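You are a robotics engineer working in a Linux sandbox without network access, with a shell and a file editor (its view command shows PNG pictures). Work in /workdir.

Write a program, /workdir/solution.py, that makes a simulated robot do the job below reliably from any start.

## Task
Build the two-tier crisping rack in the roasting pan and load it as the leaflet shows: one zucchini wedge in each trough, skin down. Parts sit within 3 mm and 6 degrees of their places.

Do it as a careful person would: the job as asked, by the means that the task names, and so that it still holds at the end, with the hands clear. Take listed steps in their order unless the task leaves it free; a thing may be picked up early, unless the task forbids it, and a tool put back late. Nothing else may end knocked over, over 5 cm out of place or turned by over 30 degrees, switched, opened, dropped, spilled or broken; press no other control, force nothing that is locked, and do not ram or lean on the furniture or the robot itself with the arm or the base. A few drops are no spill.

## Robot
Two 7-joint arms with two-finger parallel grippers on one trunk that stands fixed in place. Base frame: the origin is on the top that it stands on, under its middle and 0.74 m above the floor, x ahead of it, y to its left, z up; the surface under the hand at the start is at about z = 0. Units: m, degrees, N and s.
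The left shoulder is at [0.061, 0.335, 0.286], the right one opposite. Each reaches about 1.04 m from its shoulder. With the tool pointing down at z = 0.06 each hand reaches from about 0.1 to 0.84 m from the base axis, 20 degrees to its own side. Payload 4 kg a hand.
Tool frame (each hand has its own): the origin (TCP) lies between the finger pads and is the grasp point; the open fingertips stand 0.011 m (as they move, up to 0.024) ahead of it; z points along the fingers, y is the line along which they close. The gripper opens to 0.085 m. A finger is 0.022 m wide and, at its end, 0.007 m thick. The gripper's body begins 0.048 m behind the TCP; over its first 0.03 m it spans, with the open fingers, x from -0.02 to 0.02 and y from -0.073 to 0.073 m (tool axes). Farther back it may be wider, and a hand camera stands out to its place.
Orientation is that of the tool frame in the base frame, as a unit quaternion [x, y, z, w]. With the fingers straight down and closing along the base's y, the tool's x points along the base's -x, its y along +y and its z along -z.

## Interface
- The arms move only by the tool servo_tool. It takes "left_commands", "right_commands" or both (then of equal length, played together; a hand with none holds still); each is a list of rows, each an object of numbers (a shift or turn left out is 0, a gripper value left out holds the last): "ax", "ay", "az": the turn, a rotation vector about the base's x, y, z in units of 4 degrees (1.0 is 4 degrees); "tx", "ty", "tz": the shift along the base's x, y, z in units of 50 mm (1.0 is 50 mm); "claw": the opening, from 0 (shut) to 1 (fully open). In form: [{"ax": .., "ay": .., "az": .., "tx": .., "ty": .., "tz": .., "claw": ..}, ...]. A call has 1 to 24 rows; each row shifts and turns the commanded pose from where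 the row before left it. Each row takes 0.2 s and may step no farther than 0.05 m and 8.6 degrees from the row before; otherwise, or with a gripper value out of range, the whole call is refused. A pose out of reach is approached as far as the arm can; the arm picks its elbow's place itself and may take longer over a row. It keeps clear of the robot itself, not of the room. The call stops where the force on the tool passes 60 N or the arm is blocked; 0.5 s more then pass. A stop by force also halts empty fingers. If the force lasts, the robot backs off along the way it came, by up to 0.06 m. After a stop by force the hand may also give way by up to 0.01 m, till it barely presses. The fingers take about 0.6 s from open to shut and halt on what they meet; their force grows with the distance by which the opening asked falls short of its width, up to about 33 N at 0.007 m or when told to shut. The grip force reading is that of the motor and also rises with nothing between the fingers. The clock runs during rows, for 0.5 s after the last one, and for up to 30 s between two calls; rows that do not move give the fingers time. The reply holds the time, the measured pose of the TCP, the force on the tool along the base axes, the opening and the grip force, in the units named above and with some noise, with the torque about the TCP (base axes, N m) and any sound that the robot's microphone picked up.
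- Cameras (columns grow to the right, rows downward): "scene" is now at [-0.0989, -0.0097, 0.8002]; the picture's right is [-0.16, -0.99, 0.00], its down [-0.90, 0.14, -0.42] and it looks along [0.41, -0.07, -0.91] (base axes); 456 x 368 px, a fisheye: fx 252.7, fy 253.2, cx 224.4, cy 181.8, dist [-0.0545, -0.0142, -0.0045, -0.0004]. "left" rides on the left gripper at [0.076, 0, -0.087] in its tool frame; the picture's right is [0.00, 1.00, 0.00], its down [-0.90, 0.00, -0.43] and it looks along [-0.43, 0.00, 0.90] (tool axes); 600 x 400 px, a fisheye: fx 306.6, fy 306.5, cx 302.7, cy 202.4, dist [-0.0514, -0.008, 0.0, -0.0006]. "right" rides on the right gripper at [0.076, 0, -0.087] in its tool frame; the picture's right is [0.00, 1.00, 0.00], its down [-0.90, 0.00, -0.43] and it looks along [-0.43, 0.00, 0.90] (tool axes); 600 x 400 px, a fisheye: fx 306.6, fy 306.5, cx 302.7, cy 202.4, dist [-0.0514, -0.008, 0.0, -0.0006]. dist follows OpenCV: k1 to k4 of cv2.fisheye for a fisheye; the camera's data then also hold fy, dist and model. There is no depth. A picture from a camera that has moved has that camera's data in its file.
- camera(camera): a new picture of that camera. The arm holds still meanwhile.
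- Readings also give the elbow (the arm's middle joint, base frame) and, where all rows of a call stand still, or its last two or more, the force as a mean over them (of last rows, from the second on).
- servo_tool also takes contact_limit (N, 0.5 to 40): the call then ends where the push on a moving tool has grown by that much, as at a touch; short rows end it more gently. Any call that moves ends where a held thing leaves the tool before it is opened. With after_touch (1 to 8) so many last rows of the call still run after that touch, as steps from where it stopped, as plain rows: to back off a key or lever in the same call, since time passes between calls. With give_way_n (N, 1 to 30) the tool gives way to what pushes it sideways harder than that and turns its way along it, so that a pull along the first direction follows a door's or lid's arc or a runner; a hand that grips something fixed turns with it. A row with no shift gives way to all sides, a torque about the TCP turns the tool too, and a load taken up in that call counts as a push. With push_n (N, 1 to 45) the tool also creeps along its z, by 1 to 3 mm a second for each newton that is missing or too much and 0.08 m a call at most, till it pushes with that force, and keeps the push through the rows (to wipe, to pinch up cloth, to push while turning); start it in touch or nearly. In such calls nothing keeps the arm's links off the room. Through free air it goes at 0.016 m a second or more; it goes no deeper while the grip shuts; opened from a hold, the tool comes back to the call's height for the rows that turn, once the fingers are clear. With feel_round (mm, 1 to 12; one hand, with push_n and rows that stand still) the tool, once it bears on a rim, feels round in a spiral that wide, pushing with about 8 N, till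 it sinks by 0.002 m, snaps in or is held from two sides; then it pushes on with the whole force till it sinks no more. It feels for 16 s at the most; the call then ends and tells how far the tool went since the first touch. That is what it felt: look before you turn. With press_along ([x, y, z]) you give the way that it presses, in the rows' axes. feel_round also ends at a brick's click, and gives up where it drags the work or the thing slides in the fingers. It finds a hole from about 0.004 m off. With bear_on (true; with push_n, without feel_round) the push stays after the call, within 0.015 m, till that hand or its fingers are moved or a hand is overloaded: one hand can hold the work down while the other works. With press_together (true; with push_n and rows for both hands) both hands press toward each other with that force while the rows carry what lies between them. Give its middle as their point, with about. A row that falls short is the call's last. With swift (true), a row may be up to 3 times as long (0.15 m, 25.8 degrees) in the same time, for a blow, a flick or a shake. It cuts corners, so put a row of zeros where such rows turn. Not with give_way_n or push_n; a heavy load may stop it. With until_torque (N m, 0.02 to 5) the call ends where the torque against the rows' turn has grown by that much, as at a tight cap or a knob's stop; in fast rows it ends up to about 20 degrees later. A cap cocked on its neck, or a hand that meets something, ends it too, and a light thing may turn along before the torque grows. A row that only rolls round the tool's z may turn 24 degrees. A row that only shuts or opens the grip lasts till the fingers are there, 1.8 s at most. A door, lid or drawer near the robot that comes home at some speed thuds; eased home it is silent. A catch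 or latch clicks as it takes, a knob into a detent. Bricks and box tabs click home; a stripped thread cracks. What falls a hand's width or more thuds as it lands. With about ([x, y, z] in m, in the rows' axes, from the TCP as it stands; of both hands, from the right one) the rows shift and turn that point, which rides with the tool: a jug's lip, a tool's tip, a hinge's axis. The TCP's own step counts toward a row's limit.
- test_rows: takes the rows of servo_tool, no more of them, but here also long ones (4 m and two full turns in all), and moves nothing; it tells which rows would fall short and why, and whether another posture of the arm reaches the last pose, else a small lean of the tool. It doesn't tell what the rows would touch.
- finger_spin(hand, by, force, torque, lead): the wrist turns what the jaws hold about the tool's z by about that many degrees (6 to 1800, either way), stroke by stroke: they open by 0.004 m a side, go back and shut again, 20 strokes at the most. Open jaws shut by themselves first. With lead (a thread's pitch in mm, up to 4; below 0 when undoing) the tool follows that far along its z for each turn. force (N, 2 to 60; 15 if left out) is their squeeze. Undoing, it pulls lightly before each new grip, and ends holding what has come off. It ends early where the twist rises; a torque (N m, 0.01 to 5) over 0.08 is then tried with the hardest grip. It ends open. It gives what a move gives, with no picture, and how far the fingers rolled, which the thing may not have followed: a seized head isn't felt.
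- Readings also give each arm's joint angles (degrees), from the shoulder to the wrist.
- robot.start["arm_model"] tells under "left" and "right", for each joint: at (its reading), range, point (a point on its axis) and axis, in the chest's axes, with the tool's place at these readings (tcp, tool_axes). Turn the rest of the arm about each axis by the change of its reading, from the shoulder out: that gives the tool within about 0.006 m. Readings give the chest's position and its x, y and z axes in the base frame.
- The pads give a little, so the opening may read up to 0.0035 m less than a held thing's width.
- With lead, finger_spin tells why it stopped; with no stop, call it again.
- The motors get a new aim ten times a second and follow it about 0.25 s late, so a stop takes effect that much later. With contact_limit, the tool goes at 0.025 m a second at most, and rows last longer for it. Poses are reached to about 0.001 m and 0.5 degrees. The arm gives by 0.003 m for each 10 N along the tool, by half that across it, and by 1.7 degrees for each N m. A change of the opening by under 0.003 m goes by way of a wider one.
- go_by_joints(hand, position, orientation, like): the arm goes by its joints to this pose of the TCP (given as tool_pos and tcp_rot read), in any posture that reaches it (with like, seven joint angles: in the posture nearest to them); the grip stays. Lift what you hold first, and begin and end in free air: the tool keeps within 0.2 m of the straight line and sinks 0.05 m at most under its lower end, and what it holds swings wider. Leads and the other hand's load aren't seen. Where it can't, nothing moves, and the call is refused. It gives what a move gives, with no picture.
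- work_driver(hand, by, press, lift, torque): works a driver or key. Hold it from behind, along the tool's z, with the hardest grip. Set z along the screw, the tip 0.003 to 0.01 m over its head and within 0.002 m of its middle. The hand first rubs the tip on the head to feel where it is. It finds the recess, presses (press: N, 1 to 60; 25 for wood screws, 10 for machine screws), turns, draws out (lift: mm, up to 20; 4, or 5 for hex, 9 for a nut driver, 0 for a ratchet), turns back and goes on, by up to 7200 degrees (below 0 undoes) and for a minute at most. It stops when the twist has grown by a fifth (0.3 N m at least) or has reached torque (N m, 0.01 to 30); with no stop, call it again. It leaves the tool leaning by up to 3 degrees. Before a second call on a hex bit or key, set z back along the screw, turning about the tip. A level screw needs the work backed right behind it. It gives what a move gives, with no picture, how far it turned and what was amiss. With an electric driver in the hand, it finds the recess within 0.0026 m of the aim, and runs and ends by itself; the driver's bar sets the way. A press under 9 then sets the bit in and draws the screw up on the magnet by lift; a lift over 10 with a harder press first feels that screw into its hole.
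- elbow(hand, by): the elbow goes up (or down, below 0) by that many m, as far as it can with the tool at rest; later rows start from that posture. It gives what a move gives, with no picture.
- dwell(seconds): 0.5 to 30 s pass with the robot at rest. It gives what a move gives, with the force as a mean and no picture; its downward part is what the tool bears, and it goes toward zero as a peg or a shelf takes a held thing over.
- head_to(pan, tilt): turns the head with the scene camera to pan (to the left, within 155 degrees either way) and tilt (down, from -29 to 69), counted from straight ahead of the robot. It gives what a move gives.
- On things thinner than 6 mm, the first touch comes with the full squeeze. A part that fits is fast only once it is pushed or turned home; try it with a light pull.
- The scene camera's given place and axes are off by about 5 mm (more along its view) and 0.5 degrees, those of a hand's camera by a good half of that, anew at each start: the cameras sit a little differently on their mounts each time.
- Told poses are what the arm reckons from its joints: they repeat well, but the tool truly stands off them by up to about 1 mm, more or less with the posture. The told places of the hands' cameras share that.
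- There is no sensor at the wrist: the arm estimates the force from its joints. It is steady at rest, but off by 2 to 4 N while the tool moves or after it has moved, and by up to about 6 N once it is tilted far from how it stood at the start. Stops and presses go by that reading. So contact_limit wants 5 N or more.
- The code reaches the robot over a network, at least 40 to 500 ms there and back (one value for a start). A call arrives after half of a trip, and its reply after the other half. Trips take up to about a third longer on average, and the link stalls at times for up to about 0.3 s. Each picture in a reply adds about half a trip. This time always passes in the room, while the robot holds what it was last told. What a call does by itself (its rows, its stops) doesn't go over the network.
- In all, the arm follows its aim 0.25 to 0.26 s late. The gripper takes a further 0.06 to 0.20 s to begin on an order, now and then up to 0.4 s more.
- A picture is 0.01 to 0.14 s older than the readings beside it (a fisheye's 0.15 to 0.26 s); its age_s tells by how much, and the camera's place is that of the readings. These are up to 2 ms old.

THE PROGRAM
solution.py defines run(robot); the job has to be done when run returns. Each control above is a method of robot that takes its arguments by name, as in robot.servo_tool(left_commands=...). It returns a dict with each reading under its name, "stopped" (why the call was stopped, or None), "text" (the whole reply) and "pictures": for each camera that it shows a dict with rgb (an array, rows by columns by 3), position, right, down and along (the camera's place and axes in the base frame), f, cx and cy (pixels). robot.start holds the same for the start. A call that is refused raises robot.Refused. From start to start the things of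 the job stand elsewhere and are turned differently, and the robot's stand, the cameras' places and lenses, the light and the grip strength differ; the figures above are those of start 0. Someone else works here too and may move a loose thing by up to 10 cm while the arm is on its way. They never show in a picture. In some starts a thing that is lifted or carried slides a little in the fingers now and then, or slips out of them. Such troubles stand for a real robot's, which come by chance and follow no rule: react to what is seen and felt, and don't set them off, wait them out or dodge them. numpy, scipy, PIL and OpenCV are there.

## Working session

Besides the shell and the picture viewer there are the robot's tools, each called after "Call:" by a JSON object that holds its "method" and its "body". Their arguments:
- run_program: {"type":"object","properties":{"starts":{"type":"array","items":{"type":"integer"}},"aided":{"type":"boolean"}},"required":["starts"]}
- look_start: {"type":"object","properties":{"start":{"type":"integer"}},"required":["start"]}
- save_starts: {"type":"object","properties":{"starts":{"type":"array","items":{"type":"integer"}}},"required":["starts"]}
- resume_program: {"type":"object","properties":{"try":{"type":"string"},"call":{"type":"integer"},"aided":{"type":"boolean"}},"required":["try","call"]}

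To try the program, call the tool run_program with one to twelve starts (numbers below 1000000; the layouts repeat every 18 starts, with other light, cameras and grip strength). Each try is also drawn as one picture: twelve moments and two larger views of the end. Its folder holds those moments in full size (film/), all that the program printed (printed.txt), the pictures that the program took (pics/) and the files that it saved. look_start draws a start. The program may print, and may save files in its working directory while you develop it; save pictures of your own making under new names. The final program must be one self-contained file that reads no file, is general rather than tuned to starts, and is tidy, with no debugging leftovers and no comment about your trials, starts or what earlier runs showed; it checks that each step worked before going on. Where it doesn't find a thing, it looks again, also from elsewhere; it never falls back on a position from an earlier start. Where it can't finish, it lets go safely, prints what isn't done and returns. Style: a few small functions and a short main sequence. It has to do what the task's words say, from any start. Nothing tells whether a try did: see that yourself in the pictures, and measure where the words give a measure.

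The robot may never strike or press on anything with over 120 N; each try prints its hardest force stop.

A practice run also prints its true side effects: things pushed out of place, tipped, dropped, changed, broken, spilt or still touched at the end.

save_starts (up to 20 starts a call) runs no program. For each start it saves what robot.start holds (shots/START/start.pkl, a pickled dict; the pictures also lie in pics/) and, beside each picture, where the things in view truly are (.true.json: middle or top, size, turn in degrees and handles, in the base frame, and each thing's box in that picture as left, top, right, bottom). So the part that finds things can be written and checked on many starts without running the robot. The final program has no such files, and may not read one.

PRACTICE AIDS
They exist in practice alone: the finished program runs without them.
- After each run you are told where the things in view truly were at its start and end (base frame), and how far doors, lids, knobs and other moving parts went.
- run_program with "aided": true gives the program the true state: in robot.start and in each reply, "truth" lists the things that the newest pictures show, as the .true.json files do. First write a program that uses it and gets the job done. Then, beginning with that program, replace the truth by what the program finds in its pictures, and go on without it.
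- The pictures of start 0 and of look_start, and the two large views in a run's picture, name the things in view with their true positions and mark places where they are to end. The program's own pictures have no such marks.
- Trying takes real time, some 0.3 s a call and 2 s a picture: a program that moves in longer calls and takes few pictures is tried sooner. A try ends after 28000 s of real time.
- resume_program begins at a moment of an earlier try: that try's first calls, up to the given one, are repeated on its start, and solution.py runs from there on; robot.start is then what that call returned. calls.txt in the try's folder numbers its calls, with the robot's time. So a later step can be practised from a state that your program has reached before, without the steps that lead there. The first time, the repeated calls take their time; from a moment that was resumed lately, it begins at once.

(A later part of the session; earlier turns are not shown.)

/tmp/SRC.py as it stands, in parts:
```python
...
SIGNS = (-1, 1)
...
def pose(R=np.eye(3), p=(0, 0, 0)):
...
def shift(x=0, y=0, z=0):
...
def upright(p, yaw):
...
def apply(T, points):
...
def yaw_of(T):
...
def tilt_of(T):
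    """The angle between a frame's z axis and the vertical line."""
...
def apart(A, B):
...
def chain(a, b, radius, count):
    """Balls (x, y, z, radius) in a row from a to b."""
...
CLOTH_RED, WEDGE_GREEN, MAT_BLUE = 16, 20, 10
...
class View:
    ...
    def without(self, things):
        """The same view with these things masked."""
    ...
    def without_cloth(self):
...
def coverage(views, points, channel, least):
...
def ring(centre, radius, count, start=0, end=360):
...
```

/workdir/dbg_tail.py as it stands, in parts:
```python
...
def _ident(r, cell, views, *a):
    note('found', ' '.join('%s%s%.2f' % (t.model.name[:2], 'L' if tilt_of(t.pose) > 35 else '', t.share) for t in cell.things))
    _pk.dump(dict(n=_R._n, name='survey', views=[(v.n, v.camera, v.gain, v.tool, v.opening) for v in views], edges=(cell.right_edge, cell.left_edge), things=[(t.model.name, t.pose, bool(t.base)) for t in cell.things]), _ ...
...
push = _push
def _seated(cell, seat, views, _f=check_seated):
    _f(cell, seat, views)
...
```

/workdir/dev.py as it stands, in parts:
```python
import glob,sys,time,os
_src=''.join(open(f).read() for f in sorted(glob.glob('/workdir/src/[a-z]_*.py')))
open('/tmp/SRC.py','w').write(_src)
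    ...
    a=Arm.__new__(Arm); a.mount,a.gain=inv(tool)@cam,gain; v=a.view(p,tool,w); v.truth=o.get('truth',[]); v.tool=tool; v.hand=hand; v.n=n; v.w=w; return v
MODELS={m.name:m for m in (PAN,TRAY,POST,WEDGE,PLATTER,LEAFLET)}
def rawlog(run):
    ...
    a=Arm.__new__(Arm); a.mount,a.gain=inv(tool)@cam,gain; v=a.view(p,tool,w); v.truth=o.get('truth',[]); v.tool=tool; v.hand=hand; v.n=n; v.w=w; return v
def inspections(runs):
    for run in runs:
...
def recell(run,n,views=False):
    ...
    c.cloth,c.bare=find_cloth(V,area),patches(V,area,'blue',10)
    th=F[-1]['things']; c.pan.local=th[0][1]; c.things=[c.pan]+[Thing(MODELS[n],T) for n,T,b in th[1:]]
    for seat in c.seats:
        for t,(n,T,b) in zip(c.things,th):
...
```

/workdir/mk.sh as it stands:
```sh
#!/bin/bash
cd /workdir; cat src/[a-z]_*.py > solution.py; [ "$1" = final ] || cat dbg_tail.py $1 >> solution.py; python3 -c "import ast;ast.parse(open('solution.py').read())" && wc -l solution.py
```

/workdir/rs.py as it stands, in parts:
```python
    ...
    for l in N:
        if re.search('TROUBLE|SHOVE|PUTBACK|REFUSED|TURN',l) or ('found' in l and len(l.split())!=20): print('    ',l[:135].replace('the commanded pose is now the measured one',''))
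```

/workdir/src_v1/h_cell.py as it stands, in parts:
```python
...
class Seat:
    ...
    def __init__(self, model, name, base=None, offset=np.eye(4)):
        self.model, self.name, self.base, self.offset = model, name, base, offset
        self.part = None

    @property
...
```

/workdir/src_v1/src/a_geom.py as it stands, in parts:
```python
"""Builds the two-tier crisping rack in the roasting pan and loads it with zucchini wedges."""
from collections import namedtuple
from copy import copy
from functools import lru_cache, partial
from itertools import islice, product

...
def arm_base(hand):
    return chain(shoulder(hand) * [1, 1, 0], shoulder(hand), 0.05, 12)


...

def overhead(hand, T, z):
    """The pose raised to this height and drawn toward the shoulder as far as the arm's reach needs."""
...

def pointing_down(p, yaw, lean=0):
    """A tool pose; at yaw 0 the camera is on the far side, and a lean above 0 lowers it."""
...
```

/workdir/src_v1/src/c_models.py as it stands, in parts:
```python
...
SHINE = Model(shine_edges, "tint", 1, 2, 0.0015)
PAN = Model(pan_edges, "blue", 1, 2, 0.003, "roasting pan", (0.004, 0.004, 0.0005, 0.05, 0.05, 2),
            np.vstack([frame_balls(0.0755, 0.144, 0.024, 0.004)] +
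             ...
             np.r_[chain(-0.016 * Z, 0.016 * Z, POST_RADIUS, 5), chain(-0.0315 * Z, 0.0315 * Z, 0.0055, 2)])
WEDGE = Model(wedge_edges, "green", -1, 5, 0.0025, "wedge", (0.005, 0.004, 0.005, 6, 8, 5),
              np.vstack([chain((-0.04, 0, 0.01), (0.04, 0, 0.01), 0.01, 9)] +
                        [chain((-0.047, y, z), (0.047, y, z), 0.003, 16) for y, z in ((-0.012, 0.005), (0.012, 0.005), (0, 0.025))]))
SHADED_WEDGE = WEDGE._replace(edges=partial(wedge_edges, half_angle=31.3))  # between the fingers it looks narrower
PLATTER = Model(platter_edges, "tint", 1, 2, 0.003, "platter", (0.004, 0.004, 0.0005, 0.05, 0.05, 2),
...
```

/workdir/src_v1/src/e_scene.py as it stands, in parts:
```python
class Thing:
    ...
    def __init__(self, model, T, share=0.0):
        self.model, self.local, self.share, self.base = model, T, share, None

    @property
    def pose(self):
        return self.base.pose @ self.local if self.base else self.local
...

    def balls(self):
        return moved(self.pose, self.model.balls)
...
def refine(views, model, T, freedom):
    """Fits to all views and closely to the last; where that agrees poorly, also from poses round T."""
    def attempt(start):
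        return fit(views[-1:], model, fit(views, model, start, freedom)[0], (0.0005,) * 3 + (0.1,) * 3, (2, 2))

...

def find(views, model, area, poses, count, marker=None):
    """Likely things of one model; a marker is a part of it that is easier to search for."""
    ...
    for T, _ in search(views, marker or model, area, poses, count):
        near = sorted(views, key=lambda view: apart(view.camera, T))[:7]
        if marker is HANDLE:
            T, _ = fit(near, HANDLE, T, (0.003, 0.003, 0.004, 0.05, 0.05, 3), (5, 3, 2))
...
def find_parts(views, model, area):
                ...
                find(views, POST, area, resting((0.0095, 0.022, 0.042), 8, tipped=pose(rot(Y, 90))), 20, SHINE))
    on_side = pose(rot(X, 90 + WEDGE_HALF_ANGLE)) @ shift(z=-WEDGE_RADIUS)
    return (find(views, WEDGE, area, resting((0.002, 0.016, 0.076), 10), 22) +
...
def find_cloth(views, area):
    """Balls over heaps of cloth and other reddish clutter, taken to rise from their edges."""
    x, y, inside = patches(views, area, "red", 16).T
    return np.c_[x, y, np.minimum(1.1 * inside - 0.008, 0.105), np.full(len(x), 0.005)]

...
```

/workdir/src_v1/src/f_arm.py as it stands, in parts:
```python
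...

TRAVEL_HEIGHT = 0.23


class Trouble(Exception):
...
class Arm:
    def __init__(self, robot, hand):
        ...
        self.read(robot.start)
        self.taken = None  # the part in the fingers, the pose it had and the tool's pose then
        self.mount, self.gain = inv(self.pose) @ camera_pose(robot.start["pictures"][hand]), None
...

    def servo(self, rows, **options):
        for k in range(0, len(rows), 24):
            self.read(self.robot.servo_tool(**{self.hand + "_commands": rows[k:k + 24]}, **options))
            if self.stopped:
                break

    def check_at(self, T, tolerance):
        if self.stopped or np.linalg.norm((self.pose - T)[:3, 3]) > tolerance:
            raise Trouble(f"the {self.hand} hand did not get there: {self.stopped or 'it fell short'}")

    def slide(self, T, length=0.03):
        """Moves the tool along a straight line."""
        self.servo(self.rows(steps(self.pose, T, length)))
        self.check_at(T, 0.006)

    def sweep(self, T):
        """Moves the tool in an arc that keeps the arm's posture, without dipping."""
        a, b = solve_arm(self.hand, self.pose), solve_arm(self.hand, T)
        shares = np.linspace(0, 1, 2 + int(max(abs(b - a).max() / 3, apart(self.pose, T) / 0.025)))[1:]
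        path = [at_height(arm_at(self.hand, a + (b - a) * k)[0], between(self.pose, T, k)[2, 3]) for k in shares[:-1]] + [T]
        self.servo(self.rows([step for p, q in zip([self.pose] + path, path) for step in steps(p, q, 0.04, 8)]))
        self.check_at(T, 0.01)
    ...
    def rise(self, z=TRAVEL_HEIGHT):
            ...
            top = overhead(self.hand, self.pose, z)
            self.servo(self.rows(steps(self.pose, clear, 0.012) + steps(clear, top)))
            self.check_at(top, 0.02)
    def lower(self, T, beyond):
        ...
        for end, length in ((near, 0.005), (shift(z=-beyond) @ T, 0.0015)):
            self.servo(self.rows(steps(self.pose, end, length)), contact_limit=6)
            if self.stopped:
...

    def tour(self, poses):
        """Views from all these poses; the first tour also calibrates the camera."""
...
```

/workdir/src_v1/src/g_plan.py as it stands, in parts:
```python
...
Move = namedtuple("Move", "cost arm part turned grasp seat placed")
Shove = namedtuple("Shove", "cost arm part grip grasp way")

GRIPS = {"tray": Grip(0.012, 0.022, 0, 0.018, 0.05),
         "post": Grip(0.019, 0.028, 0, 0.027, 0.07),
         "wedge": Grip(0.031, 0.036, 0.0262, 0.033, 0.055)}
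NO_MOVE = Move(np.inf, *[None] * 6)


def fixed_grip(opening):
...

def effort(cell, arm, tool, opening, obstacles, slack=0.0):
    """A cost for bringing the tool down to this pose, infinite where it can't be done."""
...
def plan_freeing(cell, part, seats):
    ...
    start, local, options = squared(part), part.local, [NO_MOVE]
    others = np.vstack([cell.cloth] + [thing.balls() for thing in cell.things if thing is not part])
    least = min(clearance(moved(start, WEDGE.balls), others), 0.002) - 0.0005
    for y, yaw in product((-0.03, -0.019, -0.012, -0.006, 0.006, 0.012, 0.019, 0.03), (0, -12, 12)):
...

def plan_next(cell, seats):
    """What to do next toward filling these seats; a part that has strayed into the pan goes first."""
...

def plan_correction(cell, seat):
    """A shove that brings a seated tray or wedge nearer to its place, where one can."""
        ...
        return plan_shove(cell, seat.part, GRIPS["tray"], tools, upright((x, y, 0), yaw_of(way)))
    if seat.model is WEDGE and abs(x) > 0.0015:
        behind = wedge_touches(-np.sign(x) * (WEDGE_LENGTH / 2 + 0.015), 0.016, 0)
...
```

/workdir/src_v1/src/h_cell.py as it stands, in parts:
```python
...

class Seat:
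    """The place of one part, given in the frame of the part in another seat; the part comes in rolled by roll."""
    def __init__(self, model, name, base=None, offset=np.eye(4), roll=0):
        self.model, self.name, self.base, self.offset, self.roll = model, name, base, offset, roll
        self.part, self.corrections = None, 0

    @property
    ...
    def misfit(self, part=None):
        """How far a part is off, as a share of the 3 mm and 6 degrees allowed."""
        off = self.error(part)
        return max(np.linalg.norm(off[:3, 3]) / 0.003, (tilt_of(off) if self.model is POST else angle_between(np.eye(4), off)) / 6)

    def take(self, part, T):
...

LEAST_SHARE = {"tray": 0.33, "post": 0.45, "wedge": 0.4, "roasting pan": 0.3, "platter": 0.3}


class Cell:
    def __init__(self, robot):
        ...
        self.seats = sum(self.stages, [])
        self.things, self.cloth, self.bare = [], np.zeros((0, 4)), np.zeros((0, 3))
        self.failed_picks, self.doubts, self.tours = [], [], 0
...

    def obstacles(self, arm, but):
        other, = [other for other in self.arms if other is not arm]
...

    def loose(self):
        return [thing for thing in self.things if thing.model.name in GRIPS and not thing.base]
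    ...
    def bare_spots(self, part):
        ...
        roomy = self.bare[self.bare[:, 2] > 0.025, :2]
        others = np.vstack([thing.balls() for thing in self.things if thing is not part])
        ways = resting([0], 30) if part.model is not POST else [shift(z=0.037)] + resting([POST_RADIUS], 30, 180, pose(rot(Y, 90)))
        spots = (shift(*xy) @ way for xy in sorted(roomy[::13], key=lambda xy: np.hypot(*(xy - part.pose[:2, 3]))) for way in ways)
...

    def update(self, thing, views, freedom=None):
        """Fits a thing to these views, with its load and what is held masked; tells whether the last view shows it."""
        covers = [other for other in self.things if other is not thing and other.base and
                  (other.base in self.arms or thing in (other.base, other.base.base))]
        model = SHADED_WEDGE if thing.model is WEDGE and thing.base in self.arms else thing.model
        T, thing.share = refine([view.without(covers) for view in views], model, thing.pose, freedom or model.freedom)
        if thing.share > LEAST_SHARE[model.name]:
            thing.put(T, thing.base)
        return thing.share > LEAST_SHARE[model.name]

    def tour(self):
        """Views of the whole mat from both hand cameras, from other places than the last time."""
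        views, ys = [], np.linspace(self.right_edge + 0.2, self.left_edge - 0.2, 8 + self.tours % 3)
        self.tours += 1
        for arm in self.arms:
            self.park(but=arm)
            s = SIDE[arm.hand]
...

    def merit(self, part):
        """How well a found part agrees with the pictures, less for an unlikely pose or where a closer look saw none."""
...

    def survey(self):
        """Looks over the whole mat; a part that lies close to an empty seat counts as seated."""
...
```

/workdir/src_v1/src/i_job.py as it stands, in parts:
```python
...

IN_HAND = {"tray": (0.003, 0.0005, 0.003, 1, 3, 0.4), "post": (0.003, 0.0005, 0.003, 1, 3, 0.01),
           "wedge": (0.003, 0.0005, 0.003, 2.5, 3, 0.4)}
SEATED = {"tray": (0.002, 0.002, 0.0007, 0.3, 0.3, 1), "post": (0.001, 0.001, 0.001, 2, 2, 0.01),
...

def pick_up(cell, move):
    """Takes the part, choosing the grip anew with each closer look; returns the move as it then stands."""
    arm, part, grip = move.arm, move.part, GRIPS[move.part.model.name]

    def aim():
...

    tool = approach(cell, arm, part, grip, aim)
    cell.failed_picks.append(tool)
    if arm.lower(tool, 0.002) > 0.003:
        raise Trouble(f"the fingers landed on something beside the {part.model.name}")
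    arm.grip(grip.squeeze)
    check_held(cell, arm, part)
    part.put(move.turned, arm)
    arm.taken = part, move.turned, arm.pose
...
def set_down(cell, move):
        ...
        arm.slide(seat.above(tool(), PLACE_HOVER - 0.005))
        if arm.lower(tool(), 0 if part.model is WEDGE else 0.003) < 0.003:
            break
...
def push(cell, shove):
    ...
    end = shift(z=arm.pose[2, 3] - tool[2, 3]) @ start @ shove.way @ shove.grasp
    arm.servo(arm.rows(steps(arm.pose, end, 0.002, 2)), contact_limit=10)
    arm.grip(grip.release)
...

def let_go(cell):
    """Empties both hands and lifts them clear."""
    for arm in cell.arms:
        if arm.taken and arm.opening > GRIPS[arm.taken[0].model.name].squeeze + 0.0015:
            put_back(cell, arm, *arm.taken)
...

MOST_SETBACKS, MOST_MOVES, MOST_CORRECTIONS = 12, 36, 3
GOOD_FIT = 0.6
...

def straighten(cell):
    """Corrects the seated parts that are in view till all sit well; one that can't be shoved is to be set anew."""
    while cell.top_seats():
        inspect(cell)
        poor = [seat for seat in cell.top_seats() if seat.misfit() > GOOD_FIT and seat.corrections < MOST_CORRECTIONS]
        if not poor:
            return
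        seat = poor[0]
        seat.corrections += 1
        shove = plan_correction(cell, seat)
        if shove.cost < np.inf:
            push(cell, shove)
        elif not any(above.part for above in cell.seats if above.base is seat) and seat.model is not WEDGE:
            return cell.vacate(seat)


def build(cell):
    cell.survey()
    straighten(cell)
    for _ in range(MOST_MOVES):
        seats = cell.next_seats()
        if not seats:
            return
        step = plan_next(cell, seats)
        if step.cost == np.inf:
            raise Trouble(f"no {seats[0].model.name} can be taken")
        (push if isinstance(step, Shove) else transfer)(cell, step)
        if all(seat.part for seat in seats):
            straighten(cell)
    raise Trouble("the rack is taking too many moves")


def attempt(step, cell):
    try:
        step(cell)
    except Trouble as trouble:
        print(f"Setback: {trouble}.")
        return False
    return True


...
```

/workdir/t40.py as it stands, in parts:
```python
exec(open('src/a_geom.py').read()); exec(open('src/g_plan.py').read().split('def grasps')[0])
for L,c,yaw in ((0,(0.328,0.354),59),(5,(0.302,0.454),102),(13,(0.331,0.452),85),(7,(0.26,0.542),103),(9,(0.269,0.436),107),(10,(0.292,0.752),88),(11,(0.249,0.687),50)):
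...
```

```bash
cd /workdir && cat > t53.py <<'E'
from t45 import *
def null(V,T,m=POST): return np.mean([fit(V,m,shift(x,y)@T,[1e-5]*6,(2,))[1] for x,y in product((-0.005,0.005),repeat=2)])
R={}
for run in R13:
    for g in fits(run):
        if g['name']=='post' and not g['held'] and g['ok']:
            V=[mkview(run,r) for r in g['views']]; v=V[-1]
            k=('seated' if g['freedom'] else 'loose',len(V),near(v.truth,'post',g['after'])<0.006)
            R.setdefault(k,[]).append(round(float(g['share']-null(V[-1:],g['after'])),2))
for run,f,V,things,tr in inspections(R13):
    if tr[2,3]<0.03:
        for x,y in SOCKETS:
            T=tr@shift(x,y,TRAY_HEIGHT+POST_BODY/2); W=sorted(V,key=lambda v:-apart(v.camera,T))
            if near(V[0].truth+V[1].truth,'post',T)>0.02:
                T,s=refine(W,POST,T,SEATED['post']); R.setdefault('socket',[]).append(round(float(s-null(W[-1:],T)),2))
for k,r in R.items(): print(k,len(r),sorted(r)[:10],sorted(r)[-8:])
for run in RUNS:
    V,S=load(run); e=find_mat([s for s in S if s['cam']=='scene'][0]['pic']); area=[(0.03,e[0]+0.02),(0.6,e[1]-0.02)]
    tr=truths(S,'zucchini wedge'); Vm=[v.without_cloth() for v in V]; got=[]; out=[]
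    for p in sorted(find_parts(Vm,WEDGE,area),key=lambda p:-p.share+0.15*(tilt_of(p.pose)>35)):
        nv=sorted(V,key=lambda v:apart(v.camera,p.pose))[:5]
        g=coverage(nv,apply(p.pose,chain((-0.042,0,0.017),(0.042,0,0.017),0,9)[:,:3]),'green',20).mean()
        if g>0.4 and len(got)<8 and p.share>0.4 and not p.overlaps(got):
            got.append(p)
            c=max(min(coverage(nv,apply(p.pose,[(s*x,y,0.005) for x in (0.015,0.025,0.035)]),'red',16).mean() for y in (-0.022,0.022)) for s in SIGNS)
            e=near(tr,'wedge',p.pose)
            if c>0.05 or e>0.004 or p.share<0.6: out.append('[%s sh %.2f g %.2f cloth %.2f err %.1f tilt %.0f]'%(p.pose[:3,3].round(3),p.share,g,c,e*1000,tilt_of(p.pose)))
    print('L%d'%(int(run.split('start')[1])%18),len(got),*out)
E
python3 t53.py
```

```text
('loose', 1, np.True_) 49 [0.23, 0.37, 0.38, 0.4, 0.41, 0.42, 0.43, 0.44, 0.44, 0.44] [0.62, 0.63, 0.64, 0.65, 0.66, 0.69, 0.7, 0.72]
('loose', 2, np.True_) 32 [0.34, 0.41, 0.41, 0.43, 0.43, 0.44, 0.46, 0.49, 0.5, 0.5] [0.64, 0.67, 0.69, 0.7, 0.7, 0.71, 0.72, 0.79]
('seated', 1, np.True_) 29 [0.39, 0.42, 0.42, 0.43, 0.45, 0.45, 0.45, 0.46, 0.47, 0.47] [0.55, 0.56, 0.57, 0.59, 0.6, 0.6, 0.6, 0.63]
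('seated', 2, np.True_) 101 [0.23, 0.26, 0.28, 0.29, 0.29, 0.29, 0.3, 0.31, 0.32, 0.32] [0.57, 0.57, 0.59, 0.59, 0.6, 0.6, 0.63, 0.64]
('loose', 1, np.False_) 8 [0.05, 0.13, 0.13, 0.18, 0.18, 0.21, 0.3, 0.59] [0.05, 0.13, 0.13, 0.18, 0.18, 0.21, 0.3, 0.59]
('loose', 2, np.False_) 2 [0.1, 0.22] [0.1, 0.22]
socket 211 [-0.07, -0.05, -0.05, -0.04, -0.04, -0.04, -0.03, -0.02, -0.02, -0.02] [0.21, 0.22, 0.22, 0.24, 0.27, 0.27, 0.3, 0.3]
L0 8 [[ 0.448 -0.05  -0.004] sh 0.84 g 1.00 cloth 0.00 err 5.0 tilt 2] [[0.328 0.354 0.008] sh 0.82 g 1.00 cloth 1.00 err 1.1 tilt 5] [[0.144 0.133 0.004] sh 0.81 g 1.00 cloth 0.00 err 4.5 tilt 1]
L1 8
L2 8 [[ 0.423 -0.129 -0.004] sh 0.95 g 1.00 cloth 0.00 err 4.3 tilt 6] [[0.252 0.018 0.004] sh 0.75 g 1.00 cloth 0.00 err 6.2 tilt 4]
L3 8
L4 8
L5 8 [[0.303 0.451 0.01 ] sh 0.74 g 0.70 cloth 1.00 err 1.9 tilt 8]
L6 8
L7 8
L8 8
L9 8 [[ 0.475  0.209 -0.003] sh 0.76 g 1.00 cloth 0.00 err 4.9 tilt 2]
L10 8 [[0.291 0.75  0.   ] sh 0.72 g 0.87 cloth 0.87 err 9.5 tilt 12]
L11 8 [[ 0.484  0.562 -0.003] sh 0.98 g 1.00 cloth 0.00 err 4.7 tilt 2] [[0.248 0.685 0.006] sh 0.83 g 1.00 cloth 0.33 err 3.4 tilt 7] [[0.231 0.502 0.017] sh 0.80 g 1.00 cloth 0.00 err 6.3 tilt 3]
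L12 8 [[ 0.426  0.047 -0.004] sh 0.92 g 1.00 cloth 0.00 err 4.3 tilt 5]
L13 8 [[0.331 0.448 0.016] sh 0.73 g 0.92 cloth 1.00 err 3.2 tilt 10]
L14 8
L15 8 [[0.252 0.003 0.009] sh 0.86 g 1.00 cloth 0.00 err 4.3 tilt 2] [[0.39  0.061 0.002] sh 0.66 g 1.00 cloth 0.00 err 6.9 tilt 9] [[ 0.459 -0.138 -0.007] sh 0.64 g 1.00 cloth 0.00 err 7.6 tilt 4]
L16 8 [[0.11  0.212 0.005] sh 0.87 g 1.00 cloth 0.00 err 5.6 tilt 1]
L17 8
```

```bash
cd /workdir && cat > t54.py <<'E'
from t45 import *
M=PAN._replace(channel='cold')
for run in R13:
    F=fits(run); last=None
    for k,g in enumerate(F):
        if g['name']=='roasting pan' and F[k-1]['name']=='tray' and F[k-1]['held']:
            V=[mkview(run,r) for r in g['views']]; th=[Thing(MODELS[n],T) for n,T,b in g['things'] if b]
            W=[v.without(th) for v in V]; tp=[t for v in V for t in v.truth if t['name']=='roasting pan']
            if not tp: print('no truth'); continue
            tp=tp[-1]['centre']; T0=upright(np.array(tp)*[1,1,0],yaw_of(g['before']))
            o=[]
            for fr,d in ((PAN.freedom,0.002),((0.0003,)*3+(0.05,)*3,0.001),((0.0003,)*3+(0.05,)*3,0.02)):
                T,s=fit(W,M,shift(d,d)@T0,fr); o.append('%.2f %s'%(s,((T[:2,3]-tp[:2])*1000).round(1)))
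            print(run[-1],g['n'],len(th),len(V),*o)
E
python3 t54.py
```

```text
0 70 1 1 0.97 [0.2 1.5] 0.87 [1. 1.] 0.00 [20. 20.]
0 73 1 2 0.63 [-1.   1.4] 0.30 [1.  1.1] 0.16 [20. 20.]
0 414 10 1 0.98 [0.1 1.3] 0.89 [1. 1.] 0.00 [20. 20.]
0 417 10 2 0.85 [-0.1  1.6] 0.48 [0.9 1. ] 0.00 [20. 20.]
1 76 1 1 1.00 [0.7 1. ] 1.00 [0.9 1. ] 0.01 [20. 20.]
1 79 1 2 0.80 [0.6 1. ] 0.80 [0.7 1. ] 0.06 [20. 20.]
1 448 10 1 1.00 [1.4 1.3] 1.00 [1.1 1. ] 0.07 [20. 20.]
1 451 10 2 0.99 [0.9 2. ] 0.99 [0.9 1. ] 0.04 [20. 20.]
2 151 1 1 0.95 [1.6 0.6] 0.77 [1.  0.9] 0.00 [20. 20.]
2 154 1 2 0.74 [0.8 0.6] 0.71 [0.9 0.9] 0.01 [20. 20.]
2 467 10 1 0.84 [1.9 1. ] 0.83 [1. 1.] 0.05 [20. 20.]
2 470 10 2 0.82 [1.  0.1] 0.18 [1. 1.] 0.06 [20. 20.]
2 476 10 2 0.80 [1.1 0.4] 0.74 [1. 1.] 0.05 [20. 20.]
2 482 10 2 0.77 [0.9 0.6] 0.75 [0.9 1. ] 0.03 [20. 20.]
2 590 10 1 0.88 [1.7 0.5] 0.80 [1.1 1. ] 0.01 [20. 20.]
2 593 10 2 0.84 [1.  0.7] 0.16 [1. 1.] 0.04 [20. 20.]
2 599 10 2 0.79 [1.  0.5] 0.77 [1. 1.] 0.04 [20. 20.]
2 605 10 2 0.80 [1.3 0.5] 0.78 [1.1 1. ] 0.07 [20. 20.]
2 701 10 1 0.70 [2.  1.3] 0.66 [1. 1.] 0.02 [20. 20.]
2 704 10 2 0.76 [0.9 0.6] 0.78 [0.9 1. ] 0.05 [20. 20.]
2 710 10 2 0.88 [0.9 0.5] 0.88 [0.9 1. ] 0.03 [20. 20.]
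2 716 10 2 0.88 [1.  0.6] 0.88 [1. 1.] 0.05 [20. 20.]
2 818 10 1 0.85 [1.4 0.4] 0.73 [1.1 1. ] 0.05 [20. 20.]
2 821 10 2 0.91 [1.2 0. ] 0.82 [1.1 1. ] 0.07 [20. 20.]
3 76 1 1 0.95 [0.7 0.3] 0.84 [0.9 1. ] 0.00 [20. 20.]
3 79 1 2 0.75 [0.6 0.6] 0.70 [0.8 1. ] 0.03 [20. 20.]
4 76 1 1 0.93 [0.4 0.3] 0.64 [1. 1.] 0.21 [20. 20.]
4 79 1 2 0.85 [0.5 0.3] 0.77 [0.7 0.9] 0.13 [20. 20.]
4 1150 10 1 1.00 [ 0.8 -0.3] 0.86 [1. 1.] 0.18 [20. 20.]
4 1153 10 2 0.93 [ 0.6 -0.2] 0.87 [0.8 1. ] 0.04 [20. 20.]
5 70 1 1 1.00 [ 0.2 -0.5] 0.45 [0.9 1. ] 0.11 [20. 20.]
5 73 1 2 0.86 [ 0.1 -0.7] 0.69 [0.5 1. ] 0.04 [20. 20.]
5 445 10 1 0.95 [ 1.3 -0.5] 0.19 [1. 1.] 0.24 [20. 20.]
5 448 10 2 0.88 [-0.  -0.2] 0.17 [0.9 1. ] 0.03 [20. 20.]
6 70 1 1 0.86 [ 1.2 -0.4] 0.52 [1. 1.] 0.18 [20. 20.]
6 73 1 2 0.67 [ 0.2 -0.4] 0.31 [0.8 1. ] 0.08 [20. 20.]
6 527 10 1 0.88 [ 1.  -0.2] 0.55 [1. 1.] 0.28 [20. 20.]
6 530 10 2 0.96 [ 0.7 -0.3] 0.79 [0.9 1. ] 0.01 [20. 20.]
7 76 1 1 1.00 [2.1 0.6] 0.48 [1.1 0.9] 0.03 [20. 20.]
7 79 1 2 0.78 [1.4 0.9] 0.60 [1.2 1. ] 0.17 [20. 20.]
7 478 10 1 1.00 [1.2 0.3] 1.00 [1.1 1. ] 0.03 [20. 20.]
7 481 10 2 0.97 [0.6 0.8] 0.97 [0.8 1. ] 0.03 [20. 20.]
```

```bash
cd /workdir && cat > ed.py <<'E'
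import sys
def rep(f,*pairs):
    p='/workdir/'+(f if '.' in f else [x for x in __import__('glob').glob('src/%s_*.py'%f)][0]); s=open(p).read()
    for a,b in zip(pairs[::2],pairs[1::2]):
        assert s.count(a)==1,(f,s.count(a),a[:70]); s=s.replace(a,b)
    open(p,'w').write(s)
def cut(f,start,end,new):
    "replace from start up to (not including) end; end None = to the file's end"
    p='/workdir/'+(f if '.' in f else [x for x in __import__('glob').glob('src/%s_*.py'%f)][0]); s=open(p).read()
    assert s.count(start)==1,(f,s.count(start),start); i=s.index(start); j=len(s) if end is None else s.index(end,i+1)
    open(p,'w').write(s[:i]+new+s[j:])
E
cat > e1.py <<'E'
from ed import *
rep('a','from collections import namedtuple','from collections import Counter, namedtuple',
 'import islice, product','import islice, permutations, product',
 '''    return chain(shoulder(hand) * [1, 1, 0], shoulder(hand), 0.05, 12)
''','''    return np.r_[chain(shoulder(hand) * [1, 1, 0], shoulder(hand), 0.05, 12), [(*shoulder(hand), 0.07)]]
''')
cut('a','def overhead(','def pointing_down','')
open('src/a_geom.py','a').write('''

def body_balls(hand, tool, opening=FULL_OPENING):
    return np.r_[moved(tool, hand_balls(opening)), arm_at(hand, solve_arm(hand, tool))[1]]


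def overhead(hand, T, z):
    """The pose at this height, moved aside as far as the arm's reach and the other arm's column need."""
    column = chain(shoulder(hand) * [1, -1, 0], shoulder(hand) * [1, -1, 2.5], 0.06, 24)
    for x in np.arange(0, 0.15, 0.01):
        raised = shift(x) @ at_height(T, z)
        d = apply(raised, -WRIST_TO_TCP * Z) - shoulder(hand)
        raised = shift(*unit(d[:2]) * min(np.sqrt(0.725 ** 2 - d[2] ** 2) - np.hypot(*d[:2]), 0)) @ raised
        if clearance(body_balls(hand, raised), column) > 0.02:
            break
    return raised
''')
rep('c','''PAN = Model(pan_edges, "blue",''','''PAN = Model(pan_edges, "cold",''',
 '''WEDGE = Model(wedge_edges''','''HELD_POST = POST._replace(edges=lambda eye: np.r_[post_edges(eye), ring(np.sign(eye[2]) * Z * POST_LENGTH / 2, 0.0035, 16)],
                          contrast=6)
WEDGE = Model(wedge_edges''',
 '''SHADED_WEDGE = WEDGE''','''HELD_WEDGE = WEDGE''')
open('src/c_models.py','a').write('''CLOTH = Model(None, "red", -1, 3, name="cloth", balls=np.zeros((0, 4)))
''')
rep('d','''T, share, None

''','''T, share, None
        self.stuck = False  # a wedge whose end along x is caught in cloth

''',
 '''    """Fits to all views and closely to the last; where that agrees poorly, also from poses round T."""
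    def attempt(start):
        return fit(views[-1:], model,''','''    """Fits to all views and a part then closely to the last; where that agrees poorly, also from poses round T."""
    def attempt(start):
        return fit(views if model is PAN else views[-1:], model,''',
 '''def find(views, model''','''def find_slide(views, T):
    """The pose of a held post, which may have slid down through the fingers."""
    fits = [fit(views, HELD_POST, shift(z=-drop) @ T, (0.0004, 0.0004, 0.001, 0.3, 0.3, 0.01), (3, 2))
            for drop in np.arange(0, 0.021, 0.002)]
    best = max(fits, key=lambda found: found[1])
    return best if best[1] > fits[0][1] + 0.12 else fits[0]


def chance(views, T):
    """The share of a post's edges that agree just beside this pose, as they do on any busy ground."""
    return np.mean([fit(views, POST, shift(x, y) @ T, [1e-5] * 6, (2,))[1] for x, y in product((-0.005, 0.005), repeat=2)])


def nearest(views, T, count=7):
    return sorted(views, key=lambda view: apart(view.camera, T))[:count]


def merit(views, part):
    """How well the outline, the colour and the surroundings speak for a found part."""
    near = nearest(views, part.pose)
    green = coverage(near[:5], part.balls()[:9, :3], "green", WEDGE_GREEN).mean()
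    if part.model is POST:
        mat = coverage(near[:5], ring(part.pose[:3, 3] * [1, 1, 0], 0.03, 16)[:, :3], "blue", MAT_BLUE).mean()
        return part.share - chance(near, part.pose) + 0.1 * mat - 0.2 * green
    if part.model is WEDGE:
        return part.share * (green > 0.4) - 0.15 * (tilt_of(part.pose) > 35)
    return part.share


def in_cloth(views, T):
    """Whether cloth shows on both sides of the end along x of a wedge in this pose."""
    sides = [apply(T, [(x, s * 0.022, 0.005) for x in (0.015, 0.025, 0.035)]) for s in SIGNS]
    return all(coverage(nearest(views, T, 5), side, "red", CLOTH_RED).mean() > 0.6 for side in sides)


def find(views, model''',
 '''        near = sorted(views, key=lambda view: apart(view.camera, T))[:7]
''','''        near = nearest(views, T)
''',
 '''    on_side = pose(''','''    views = [view.without_cloth() for view in views]
    on_side = pose(''',
 '''"red", 16).T
    return np.c_[x, y, np.minimum(1.1 * inside - 0.008, 0.105), np.full(len(x), 0.005)]''','''"red", CLOTH_RED).T
    balls = np.c_[x, y, np.minimum(1.1 * inside - 0.008, 0.105), np.full(len(x), 0.005)]
    return Thing(CLOTH._replace(balls=balls), np.eye(4))''',
 '"""Balls over heaps of cloth','"""Heaps of cloth')
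cut('f','    def balls(self):','    def check_at','''    def servo(self, rows, **options):
        try:
            self.read(self.robot.servo_tool(**{self.hand + "_commands": rows}, **options))
        except self.robot.Refused as refusal:
            raise Trouble(f"a move was refused: {refusal}")

    def follow(self, path, **options):
        """Moves through these poses till it is stopped; what comes off an empty hand is no reason to stop."""
        while path:
            now, path = path[:24], path[24:]
            self.servo([dict(zip(ROW_KEYS, np.r_[(b - a)[:3, 3] / 0.05, rotation_between(a, b) / 4].tolist()))
                        for a, b in zip([self.pose] + now, now)], **options)
            if self.stopped and (self.taken or "left the tool" not in self.stopped):
                return
            if self.stopped:
                passed = np.argmin([np.linalg.norm((T - self.pose)[:3, 3]) for T in now])
                path = steps(self.pose, now[passed]) + now[passed + 1:] + path

''')
rep('f','TRAVEL_HEIGHT = 0.23\n','TRAVEL_HEIGHT = 0.23\nROW_KEYS = ("tx", "ty", "tz", "ax", "ay", "az")\n',
 'self.servo(self.rows(steps(self.pose, T, length)))','self.follow(steps(self.pose, T, length))',
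 'self.servo(self.rows([step for p, q in zip([self.pose] + path, path) for step in steps(p, q, 0.04, 8)]))','self.follow([step for p, q in zip([self.pose] + path, path) for step in steps(p, q, 0.04, 8)])',
 'self.servo(self.rows(steps(self.pose, clear, 0.012) + steps(clear, top)))','self.follow(steps(self.pose, clear, 0.012) + steps(clear, top))',
 'self.servo(self.rows(steps(self.pose, end, length)), contact_limit=6)','self.follow(steps(self.pose, end, length), contact_limit=6)',
 "the pose it had and the tool's pose then","a pose to put it back in and the tool's pose for that")
rep('g','''"cost arm part grip grasp way")
''','''"cost arm part grip grasp way")
Draw = namedtuple("Draw", "cost arm part grasp helper pin")
''','''NO_MOVE = Move(np.inf, *[None] * 6)
''','''NO_MOVE = Move(np.inf, *[None] * 6)
PIN_OPENING = 0.042
''',
 '''    others = np.vstack([cell.cloth] + [thing.balls() for thing in cell.things if thing is not part])
''','''    others = cell.others([part])
''',
 '''def effort(cell''','''def footprint(wedge):
    return upright(wedge.pose[:3, 3] * [1, 1, 0], yaw_of(wedge.pose))


def effort(cell''')
cut('g','def plan_next(','def plan_correction','''def plan_drawing(cell, part):
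    """The easiest way for one hand to pull a stuck wedge out while the other, astride it, holds the cloth down."""
    start, options = footprint(part), [NO_MOVE]
    grasps = [tips_at((-0.032, 0, 0.001), 0.031, lean, down_to(0, lean)) @ S for lean in (-20, -28, -36, -44) for S in symmetries(WEDGE)]
    pins = [tips_at((0.022, 0, 0.004), PIN_OPENING, lean, 0) @ S for lean in (0, 8, 16, 24) for S in symmetries(WEDGE)]
    for arm, helper in permutations(cell.arms):
        pulling, pinning = ([(effort(cell, one, start @ T, opening, cell.obstacles(one, [part, cell.cloth])), T,
                              body_balls(one.hand, start @ T, opening)) for T in tools]
                            for one, tools, opening in ((arm, grasps, GRIPS["wedge"].opening), (helper, pins, PIN_OPENING)))
        for (pull_cost, grasp, puller), (pin_cost, pin, pinner) in product(pulling, pinning):
            gap = clearance(pinner, puller, 0.03)
            if gap > 0.008:
                options.append(Draw(pull_cost + pin_cost + 0.01 / gap + (tilt_of(pin) / 20) ** 2, arm, part, grasp, helper, pin))
    return cheapest(options)


def plan_clearing(cell, seats):
    """A move that takes the topmost stray part out of the pan, straight to its seat if it is the one needed."""
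    strays = sorted(filter(cell.over_pan, cell.loose()), key=lambda part: -part.pose[2, 3])
    for part in strays:
        move = plan(cell, cell.arms, [part], seats) if strays == [part] and part.model is seats[0].model else NO_MOVE
        move = move if move.arm else plan_detour(cell, part, None)
        if move.arm:
            return move
    return NO_MOVE


def plan_next(cell, seats):
    """What to do next toward filling these seats; strays in the pan go first, and wedges stuck in cloth last."""
    model = seats[0].model
    parts = [part for part in cell.loose() if part.model is model and not part.stuck]
    step = plan_clearing(cell, seats)
    if parts and not step.arm:
        step = plan(cell, cell.arms, parts, seats)
        if model is WEDGE and step.cost > 4.5:
            step = cheapest([step] + [plan_freeing(cell, part, seats) for part in parts])
    if step.cost == np.inf:
        step = cheapest([step] + [plan_detour(cell, part, seats) for part in parts])
    if step.cost == np.inf and model is WEDGE:
        step = cheapest([step] + [plan_drawing(cell, part) for part in cell.loose() if part.stuck])
    if step.cost == np.inf:
        raise Trouble(f"no {model.name} can be taken")
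    return step


''')
rep('g','abs(x) > 0.0015','abs(x) > 0.0018')
rep('h','''        self.part, self.corrections = None, 0
''','''        self.part = None
''','''        off = self.error(part)
        return max(np.linalg.norm(off[:3, 3]) / 0.003, (tilt_of(off) if self.model is POST else angle_between(np.eye(4), off)) / 6)
''','''        off, points = self.error(part), KEY_POINTS[self.model.name]
        distance = np.linalg.norm((apply(off, points) - points) * (1, 1, 0.5), axis=1).max()
        return max(distance / 0.003, (tilt_of(off) if self.model is POST else angle_between(np.eye(4), off)) / 6)
''','''class Seat:''','''KEY_POINTS = {"tray": np.outer(TROUGHS, Y), "post": np.zeros((1, 3)), "wedge": np.outer(WEDGE_RADIUS / 2, Z)}
LEAST_SHARE = {"tray": 0.33, "post": 0.2, "wedge": 0.4, "roasting pan": 0.3, "platter": 0.3}


class Seat:''','''LEAST_SHARE = {"tray": 0.33, "post": 0.45, "wedge": 0.4, "roasting pan": 0.3, "platter": 0.3}


''','',
 'self.things, self.cloth, self.bare = [], np.zeros((0, 4)), np.zeros((0, 3))','self.things, self.cloth, self.bare = [], None, None',
 '''        others = np.vstack([thing.balls() for thing in self.things if thing is not part])
''','''        others = self.others([part])
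''')
cut('h','    def obstacles(','    def loose','''    def others(self, but):
        return np.vstack([thing.balls() for thing in self.things if thing not in but])

    def obstacles(self, arm, but):
        other, = [other for other in self.arms if other is not arm]
        parked = body_balls(other.hand, self.parking(other)) + (0, 0, 0, 0.012)
        return np.vstack([MAST, arm_base(other.hand), parked, self.others(but)])

''')
cut('h','    def update(','    def tour','''    def update(self, thing, views, freedom=None):
        """Fits a thing to these views, with its load and what is held masked; tells whether they show it."""
        model, held = thing.model, thing.base in self.arms
        covers = [other for other in self.things if other is not thing and other.base and
                  (other.base in self.arms or thing in (other.base, other.base.base))]
        views = [(view.without_cloth() if model is WEDGE else view).without(covers) for view in views]
        if model is POST and held:
            T, thing.share = find_slide(views, thing.pose)
        else:
            T, share = refine(views, HELD_WEDGE if model is WEDGE and held else model, thing.pose, freedom or model.freedom)
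            thing.share = share - (chance(views[-1:], T) if model is POST else 0)
        if thing.share > LEAST_SHARE[model.name]:
            thing.put(T, thing.base)
        return thing.share > LEAST_SHARE[model.name]

''')
cut('h','    def merit(','    def survey','''    def find_pan(self, views, area):
        if not (self.things and self.update(self.pan, nearest(views, self.pan.pose))):
            pan, = find(views, PAN, area, resting([0], 3), 1)
            if pan.share < LEAST_SHARE[PAN.name]:
                raise Trouble("the roasting pan was not found")
            self.pan.put(min((pan.pose @ S for S in symmetries(PAN)), key=partial(angle_between, self.pan.pose)), None)

    def identify(self, views):
        """Finds the pan and all loose things anew; seated parts stay with the pan."""
        area = [(0.03, self.right_edge + 0.02), (0.6, self.left_edge - 0.02)]
        self.find_pan(views, area)
        platter, leaflet = (find(views, model, area, resting([0], 3, span), 1)[0] for model, span in ((PLATTER, 180), (LEAFLET, 90)))
        self.things = [self.pan, platter, leaflet] + [seat.part for seat in self.seats if seat.part]
        for model in (TRAY, WEDGE, POST):
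            missing = sum(seat.model is model and not seat.part for seat in self.seats)
            found = find_parts(views, model, area) if missing else []
            for part in found:
                part.share = merit(views, part) - 0.1 * sum(apart(part.pose, T) < 0.015 for T in self.doubts)
            for part in sorted(found, key=lambda part: -part.share):
                x, y, _ = apply(inv(leaflet.pose), part.pose[:3, 3])
                printed = x > -0.005 and abs(y) < 0.23
                if missing and not printed and part.share > LEAST_SHARE[model.name] and not part.overlaps(self.things):
                    self.things.append(part)
                    missing -= 1
        self.cloth, self.bare = find_cloth(views, area), patches(views, area, "blue", MAT_BLUE)
        self.things.append(self.cloth)
        for part, S in product(self.loose(), symmetries(WEDGE)):
            if part.model is WEDGE and not part.stuck and in_cloth(views, part.pose @ S):
                part.local, part.stuck = part.pose @ S, True

''')
rep('i','''IN_HAND = {"tray": (0.003, 0.0005, 0.003, 1, 3, 0.4), "post": (0.003, 0.0005, 0.003, 1, 3, 0.01),
           "wedge": (0.003, 0.0005, 0.003, 2.5, 3, 0.4)}''','''IN_HAND = {"tray": (0.003, 0.0005, 0.003, 1, 3, 0.4), "post": None, "wedge": (0.003, 0.0005, 0.003, 2.5, 3, 0.4)}
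OVERTRAVEL = {"tray": 0.004, "post": 0.016, "wedge": 0}''',
 '''def pick_up(cell, move):''','''def close_on(cell, arm, part, tool):
    cell.failed_picks.append(tool)
    if arm.lower(tool, 0.002) > 0.003:
        raise Trouble(f"the fingers landed on something beside the {part.model.name}")
    arm.grip(GRIPS[part.model.name].squeeze)
    if arm.opening < 0.003:
        cell.doubts.append(part.pose)
    check_held(cell, arm, part)


def pick_up(cell, move):''',
 '''    tool = approach(cell, arm, part, grip, aim)
    cell.failed_picks.append(tool)
    if arm.lower(tool, 0.002) > 0.003:
        raise Trouble(f"the fingers landed on something beside the {part.model.name}")
    arm.grip(grip.squeeze)
    check_held(cell, arm, part)
''','''    close_on(cell, arm, part, approach(cell, arm, part, GRIPS[part.model.name], aim))
''','''    arm, part, grip = move.arm, move.part, GRIPS[move.part.model.name]
''','''    arm, part = move.arm, move.part
''',
 'arm.lower(tool(), 0 if part.model is WEDGE else 0.003)','arm.lower(tool(), OVERTRAVEL[part.model.name])',
 'arm.servo(arm.rows(steps(arm.pose, end, 0.002, 2)), contact_limit=10)','arm.follow(steps(arm.pose, end, 0.002, 2), contact_limit=10)',
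 'if arm.taken and arm.opening > GRIPS[arm.taken[0].model.name].squeeze + 0.0015:','if arm.taken and arm.opening > 0.003:',
 '''def let_go(cell):''','''def pin_cloth(helper, pin):
    """Presses the cloth down with both fingertips and keeps it so."""
    helper.grip(PIN_OPENING)
    helper.go(overhead(helper.hand, pin @ shift(z=-0.2), TRAVEL_HEIGHT))
    helper.slide(pin @ shift(z=-0.08))
    helper.follow(steps(helper.pose, pin, 0.004), contact_limit=10)
    helper.servo([{}] * 8, push_n=12, bear_on=True)
    helper.check_at(pin, 0.025)


def draw_out(cell, draw):
    """Pulls a stuck wedge out of the cloth and lays it on a bare spot."""
    arm, helper, part, grip = draw.arm, draw.helper, draw.part, GRIPS["wedge"]
    cost, spot, S = best_place(cell, arm, list(cell.bare_spots(part)), draw.grasp, cell.obstacles(arm, [part]))
    if cost == np.inf:
        raise Trouble("there is no room to lay the wedge down")
    close_on(cell, arm, part, approach(cell, arm, part, grip, lambda: footprint(part) @ draw.grasp))
    start = footprint(part)
    pin_cloth(helper, start @ draw.pin)
    part.put(start, arm)
    for x, z in ((-0.012, 0.013), (-0.1, 0.04)):
        arm.slide(start @ shift(x, 0, z) @ draw.grasp, 0.003)
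    arm.taken = part, spot.pose @ S, spot.pose @ S @ draw.grasp
    helper.slide(helper.pose @ shift(z=-0.12), 0.015)
    cell.park(but=arm)
    check_held(cell, arm, part)
    put_back(cell, arm, *arm.taken)
    arm.grip(grip.opening)
    part.put(spot.pose @ S, None)
    arm.taken, part.stuck = None, False


def let_go(cell):''')
cut('i','MOST_SETBACKS,','def inspect','''MOST_SETBACKS, MOST_MOVES, MOST_CORRECTIONS = 5, 36, 3
GOOD_FIT = {"tray": 0.45, "post": 0.9, "wedge": 0.75}
ACTIONS = {Move: transfer, Shove: push, Draw: draw_out}


''')
cut('i','def straighten(',None,'''def straighten(cell):
    """Corrects the seated parts that are in view till all sit well; one that can't be shoved is to be set anew."""
    corrections = Counter()
    while cell.top_seats():
        inspect(cell)
        poor = [seat for seat in cell.top_seats()
                if seat.misfit() > GOOD_FIT[seat.model.name] and corrections[seat] < MOST_CORRECTIONS]
        if not poor:
            return
        seat = poor[0]
        corrections[seat] += 1
        shove = plan_correction(cell, seat)
        if shove.cost < np.inf:
            push(cell, shove)
        elif seat.misfit() > 1 and not any(above.part for above in cell.seats if above.base is seat):
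            return cell.vacate(seat)


def build(cell):
    cell.survey()
    straighten(cell)
    for _ in range(MOST_MOVES):
        seats = cell.next_seats()
        if not seats:
            return
        step = plan_next(cell, seats)
        ACTIONS[type(step)](cell, step)
        if all(seat.part for seat in seats):
            straighten(cell)
    raise Trouble("the rack is taking too many moves")


def attempt(step, cell):
    try:
        step(cell)
    except Trouble as trouble:
        print(f"Setback: {trouble}.")
        return False
    return True


def report(cell):
    undone = [f"{seat.name} {'out of place' if seat.part else 'missing'}" for seat in cell.seats
              if not seat.part or seat.misfit() > 1]
    print("Not done: " + "; ".join(undone) + "." if undone else "The rack is built and loaded.")


def run(robot):
    cell, setbacks = Cell(robot), Counter()
    while max(setbacks.values(), default=0) < MOST_SETBACKS and not attempt(build, cell):
        attempt(let_go, cell)
        setbacks[sum(seat.part is not None for seat in cell.seats)] += 1
    attempt(Cell.park, cell)
    report(cell)
''')
rep('dbg_tail.py','''def _seated(''','''def _draw(cell, d, _f=draw_out):
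    note('DRAW', d.arm.hand, 'cost %.1f' % d.cost, d.part.pose[:3, 3].round(3).tolist(), 'yaw %.0f lean %.0f helper %.0f' % (yaw_of(d.part.pose), tilt_of(d.grasp), tilt_of(d.pin))); return _f(cell, d)
ACTIONS[Shove], ACTIONS[Draw] = _push, _draw
def _seated(''', "'%s%s%.2f' % (t.model.name[:2], 'L' if tilt_of(t.pose) > 35 else '', t.share)","'%s%s%.2f' % (t.model.name[:2], 'L' if tilt_of(t.pose) > 35 else 'S' * t.stuck, t.share)")
rep('dev.py',"MODELS={m.name:m for m in (PAN,TRAY,POST,WEDGE,PLATTER,LEAFLET)}","MODELS={m.name:m for m in (PAN,TRAY,POST,WEDGE,PLATTER,LEAFLET,CLOTH)}",
 "for n,T,b in th[1:]]\n","for n,T,b in th[1:] if n!='cloth']+[c.cloth]\n")
rep('rs.py',"TROUBLE|SHOVE|PUTBACK|REFUSED|TURN","TROUBLE|SHOVE|PUTBACK|REFUSED|TURN|DRAW","!=20","!=21")
E
python3 e1.py && ./mk.sh && cat > t55.py <<'E'
from t45 import *
for run in RUNS:
    V,S=load(run); c=blank(); c.right_edge,c.left_edge=find_mat([s for s in S if s['cam']=='scene'][0]['pic'])
    t0=time.time(); c.identify(V); t1=time.time()
    tr=sum([truths(S,n) for n in ('rack post','zucchini wedge','trough tray','roasting pan')],[])
    out=['%s%.2f/%.0f'%(t.model.name,t.share,1000*near(tr,t.model.name,t.pose)) for t in c.loose() if near(tr,t.model.name,t.pose)>0.007]
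    print('L%d'%(int(run.split('start')[1])%18),len(c.loose()),'%.0fs'%(t1-t0),*out,end=' ')
    for p in c.loose():
        if p.stuck:
            c.things=[t for t in c.things if t is p or t.model is not WEDGE]
            d=plan_drawing(c,p); print('stuck',round(yaw_of(p.pose)),'%.1f'%d.cost,end=' ')
            if d.arm:
                cost,spot,S_=best_place(c,d.arm,list(c.bare_spots(p)),d.grasp,c.obstacles(d.arm,[p]))
                print(d.arm.hand,round(tilt_of(d.grasp)),d.grasp[1,1].round(),round(tilt_of(d.pin)),d.pin[1,1].round(),'%.1f'%cost,spot.pose[:2,3],round(yaw_of(spot.pose@S_)),end='')
    print()
E
python3 t55.py
```

```text
Traceback (most recent call last):
  File "/workdir/e1.py", line 32, in <module>
    rep('d','''T, share, None
    ~~~^^^^^^^^^^^^^^^^^^^^^^
  File "/workdir/ed.py", line 5, in rep
    assert s.count(a)==1,(f,s.count(a),a[:70]); s=s.replace(a,b)
           ^^^^^^^^^^^^^
AssertionError: ('d', 0, 'T, share, None\n\n')
python3.13: can't open file '/workdir/t55.py': [Errno 2] No such file or directory
```

```bash
cd /workdir && cp src_v1/a_geom.py src_v1/c_models.py src/ && sed -i "s/^rep('d',/rep('e',/" e1.py && python3 e1.py && ./mk.sh && cat > t55.py <<'E'
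from t45 import *
for run in RUNS:
    V,S=load(run); c=blank(); c.right_edge,c.left_edge=find_mat([s for s in S if s['cam']=='scene'][0]['pic'])
    t0=time.time(); c.identify(V); t1=time.time()
    tr=sum([truths(S,n) for n in ('rack post','zucchini wedge','trough tray','roasting pan')],[])
    out=['%s%.2f/%.0f'%(t.model.name,t.share,1000*near(tr,t.model.name,t.pose)) for t in c.loose() if near(tr,t.model.name,t.pose)>0.007]
    print('L%d'%(int(run.split('start')[1])%18),len(c.loose()),'%.0fs'%(t1-t0),*out,end=' ')
    for p in c.loose():
        if p.stuck:
            c.things=[t for t in c.things if t is p or t.model is not WEDGE]
            d=plan_drawing(c,p); print('stuck',round(yaw_of(p.pose)),'%.1f'%d.cost,end=' ')
            if d.arm:
                cost,spot,S_=best_place(c,d.arm,list(c.bare_spots(p)),d.grasp,c.obstacles(d.arm,[p]))
                print(d.arm.hand,round(tilt_of(d.grasp)),d.grasp[1,1].round(),round(tilt_of(d.pin)),d.pin[1,1].round(),'%.1f'%cost,spot.pose[:2,3],round(yaw_of(spot.pose@S_)),end='')
    print()
E
python3 t55.py
```

```text
Traceback (most recent call last):
  File "/workdir/e1.py", line 2, in <module>
    rep('a','from collections import namedtuple','from collections import Counter, namedtuple',
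    ~~~^^^^^^^^^^^^^^^^^^^^^^^^^^^^^^^^^^^^^^^^^^^^^^^^^^^^^^^^^^^^^^^^^^^^^^^^^^^^^^^^^^^^^^^^
  File "/workdir/ed.py", line 5, in rep
    assert s.count(a)==1,(f,s.count(a),a[:70]); s=s.replace(a,b)
           ^^^^^^^^^^^^^
AssertionError: ('a', 0, 'import islice, product')
python3.13: can't open file '/workdir/t55.py': [Errno 2] No such file or directory
```

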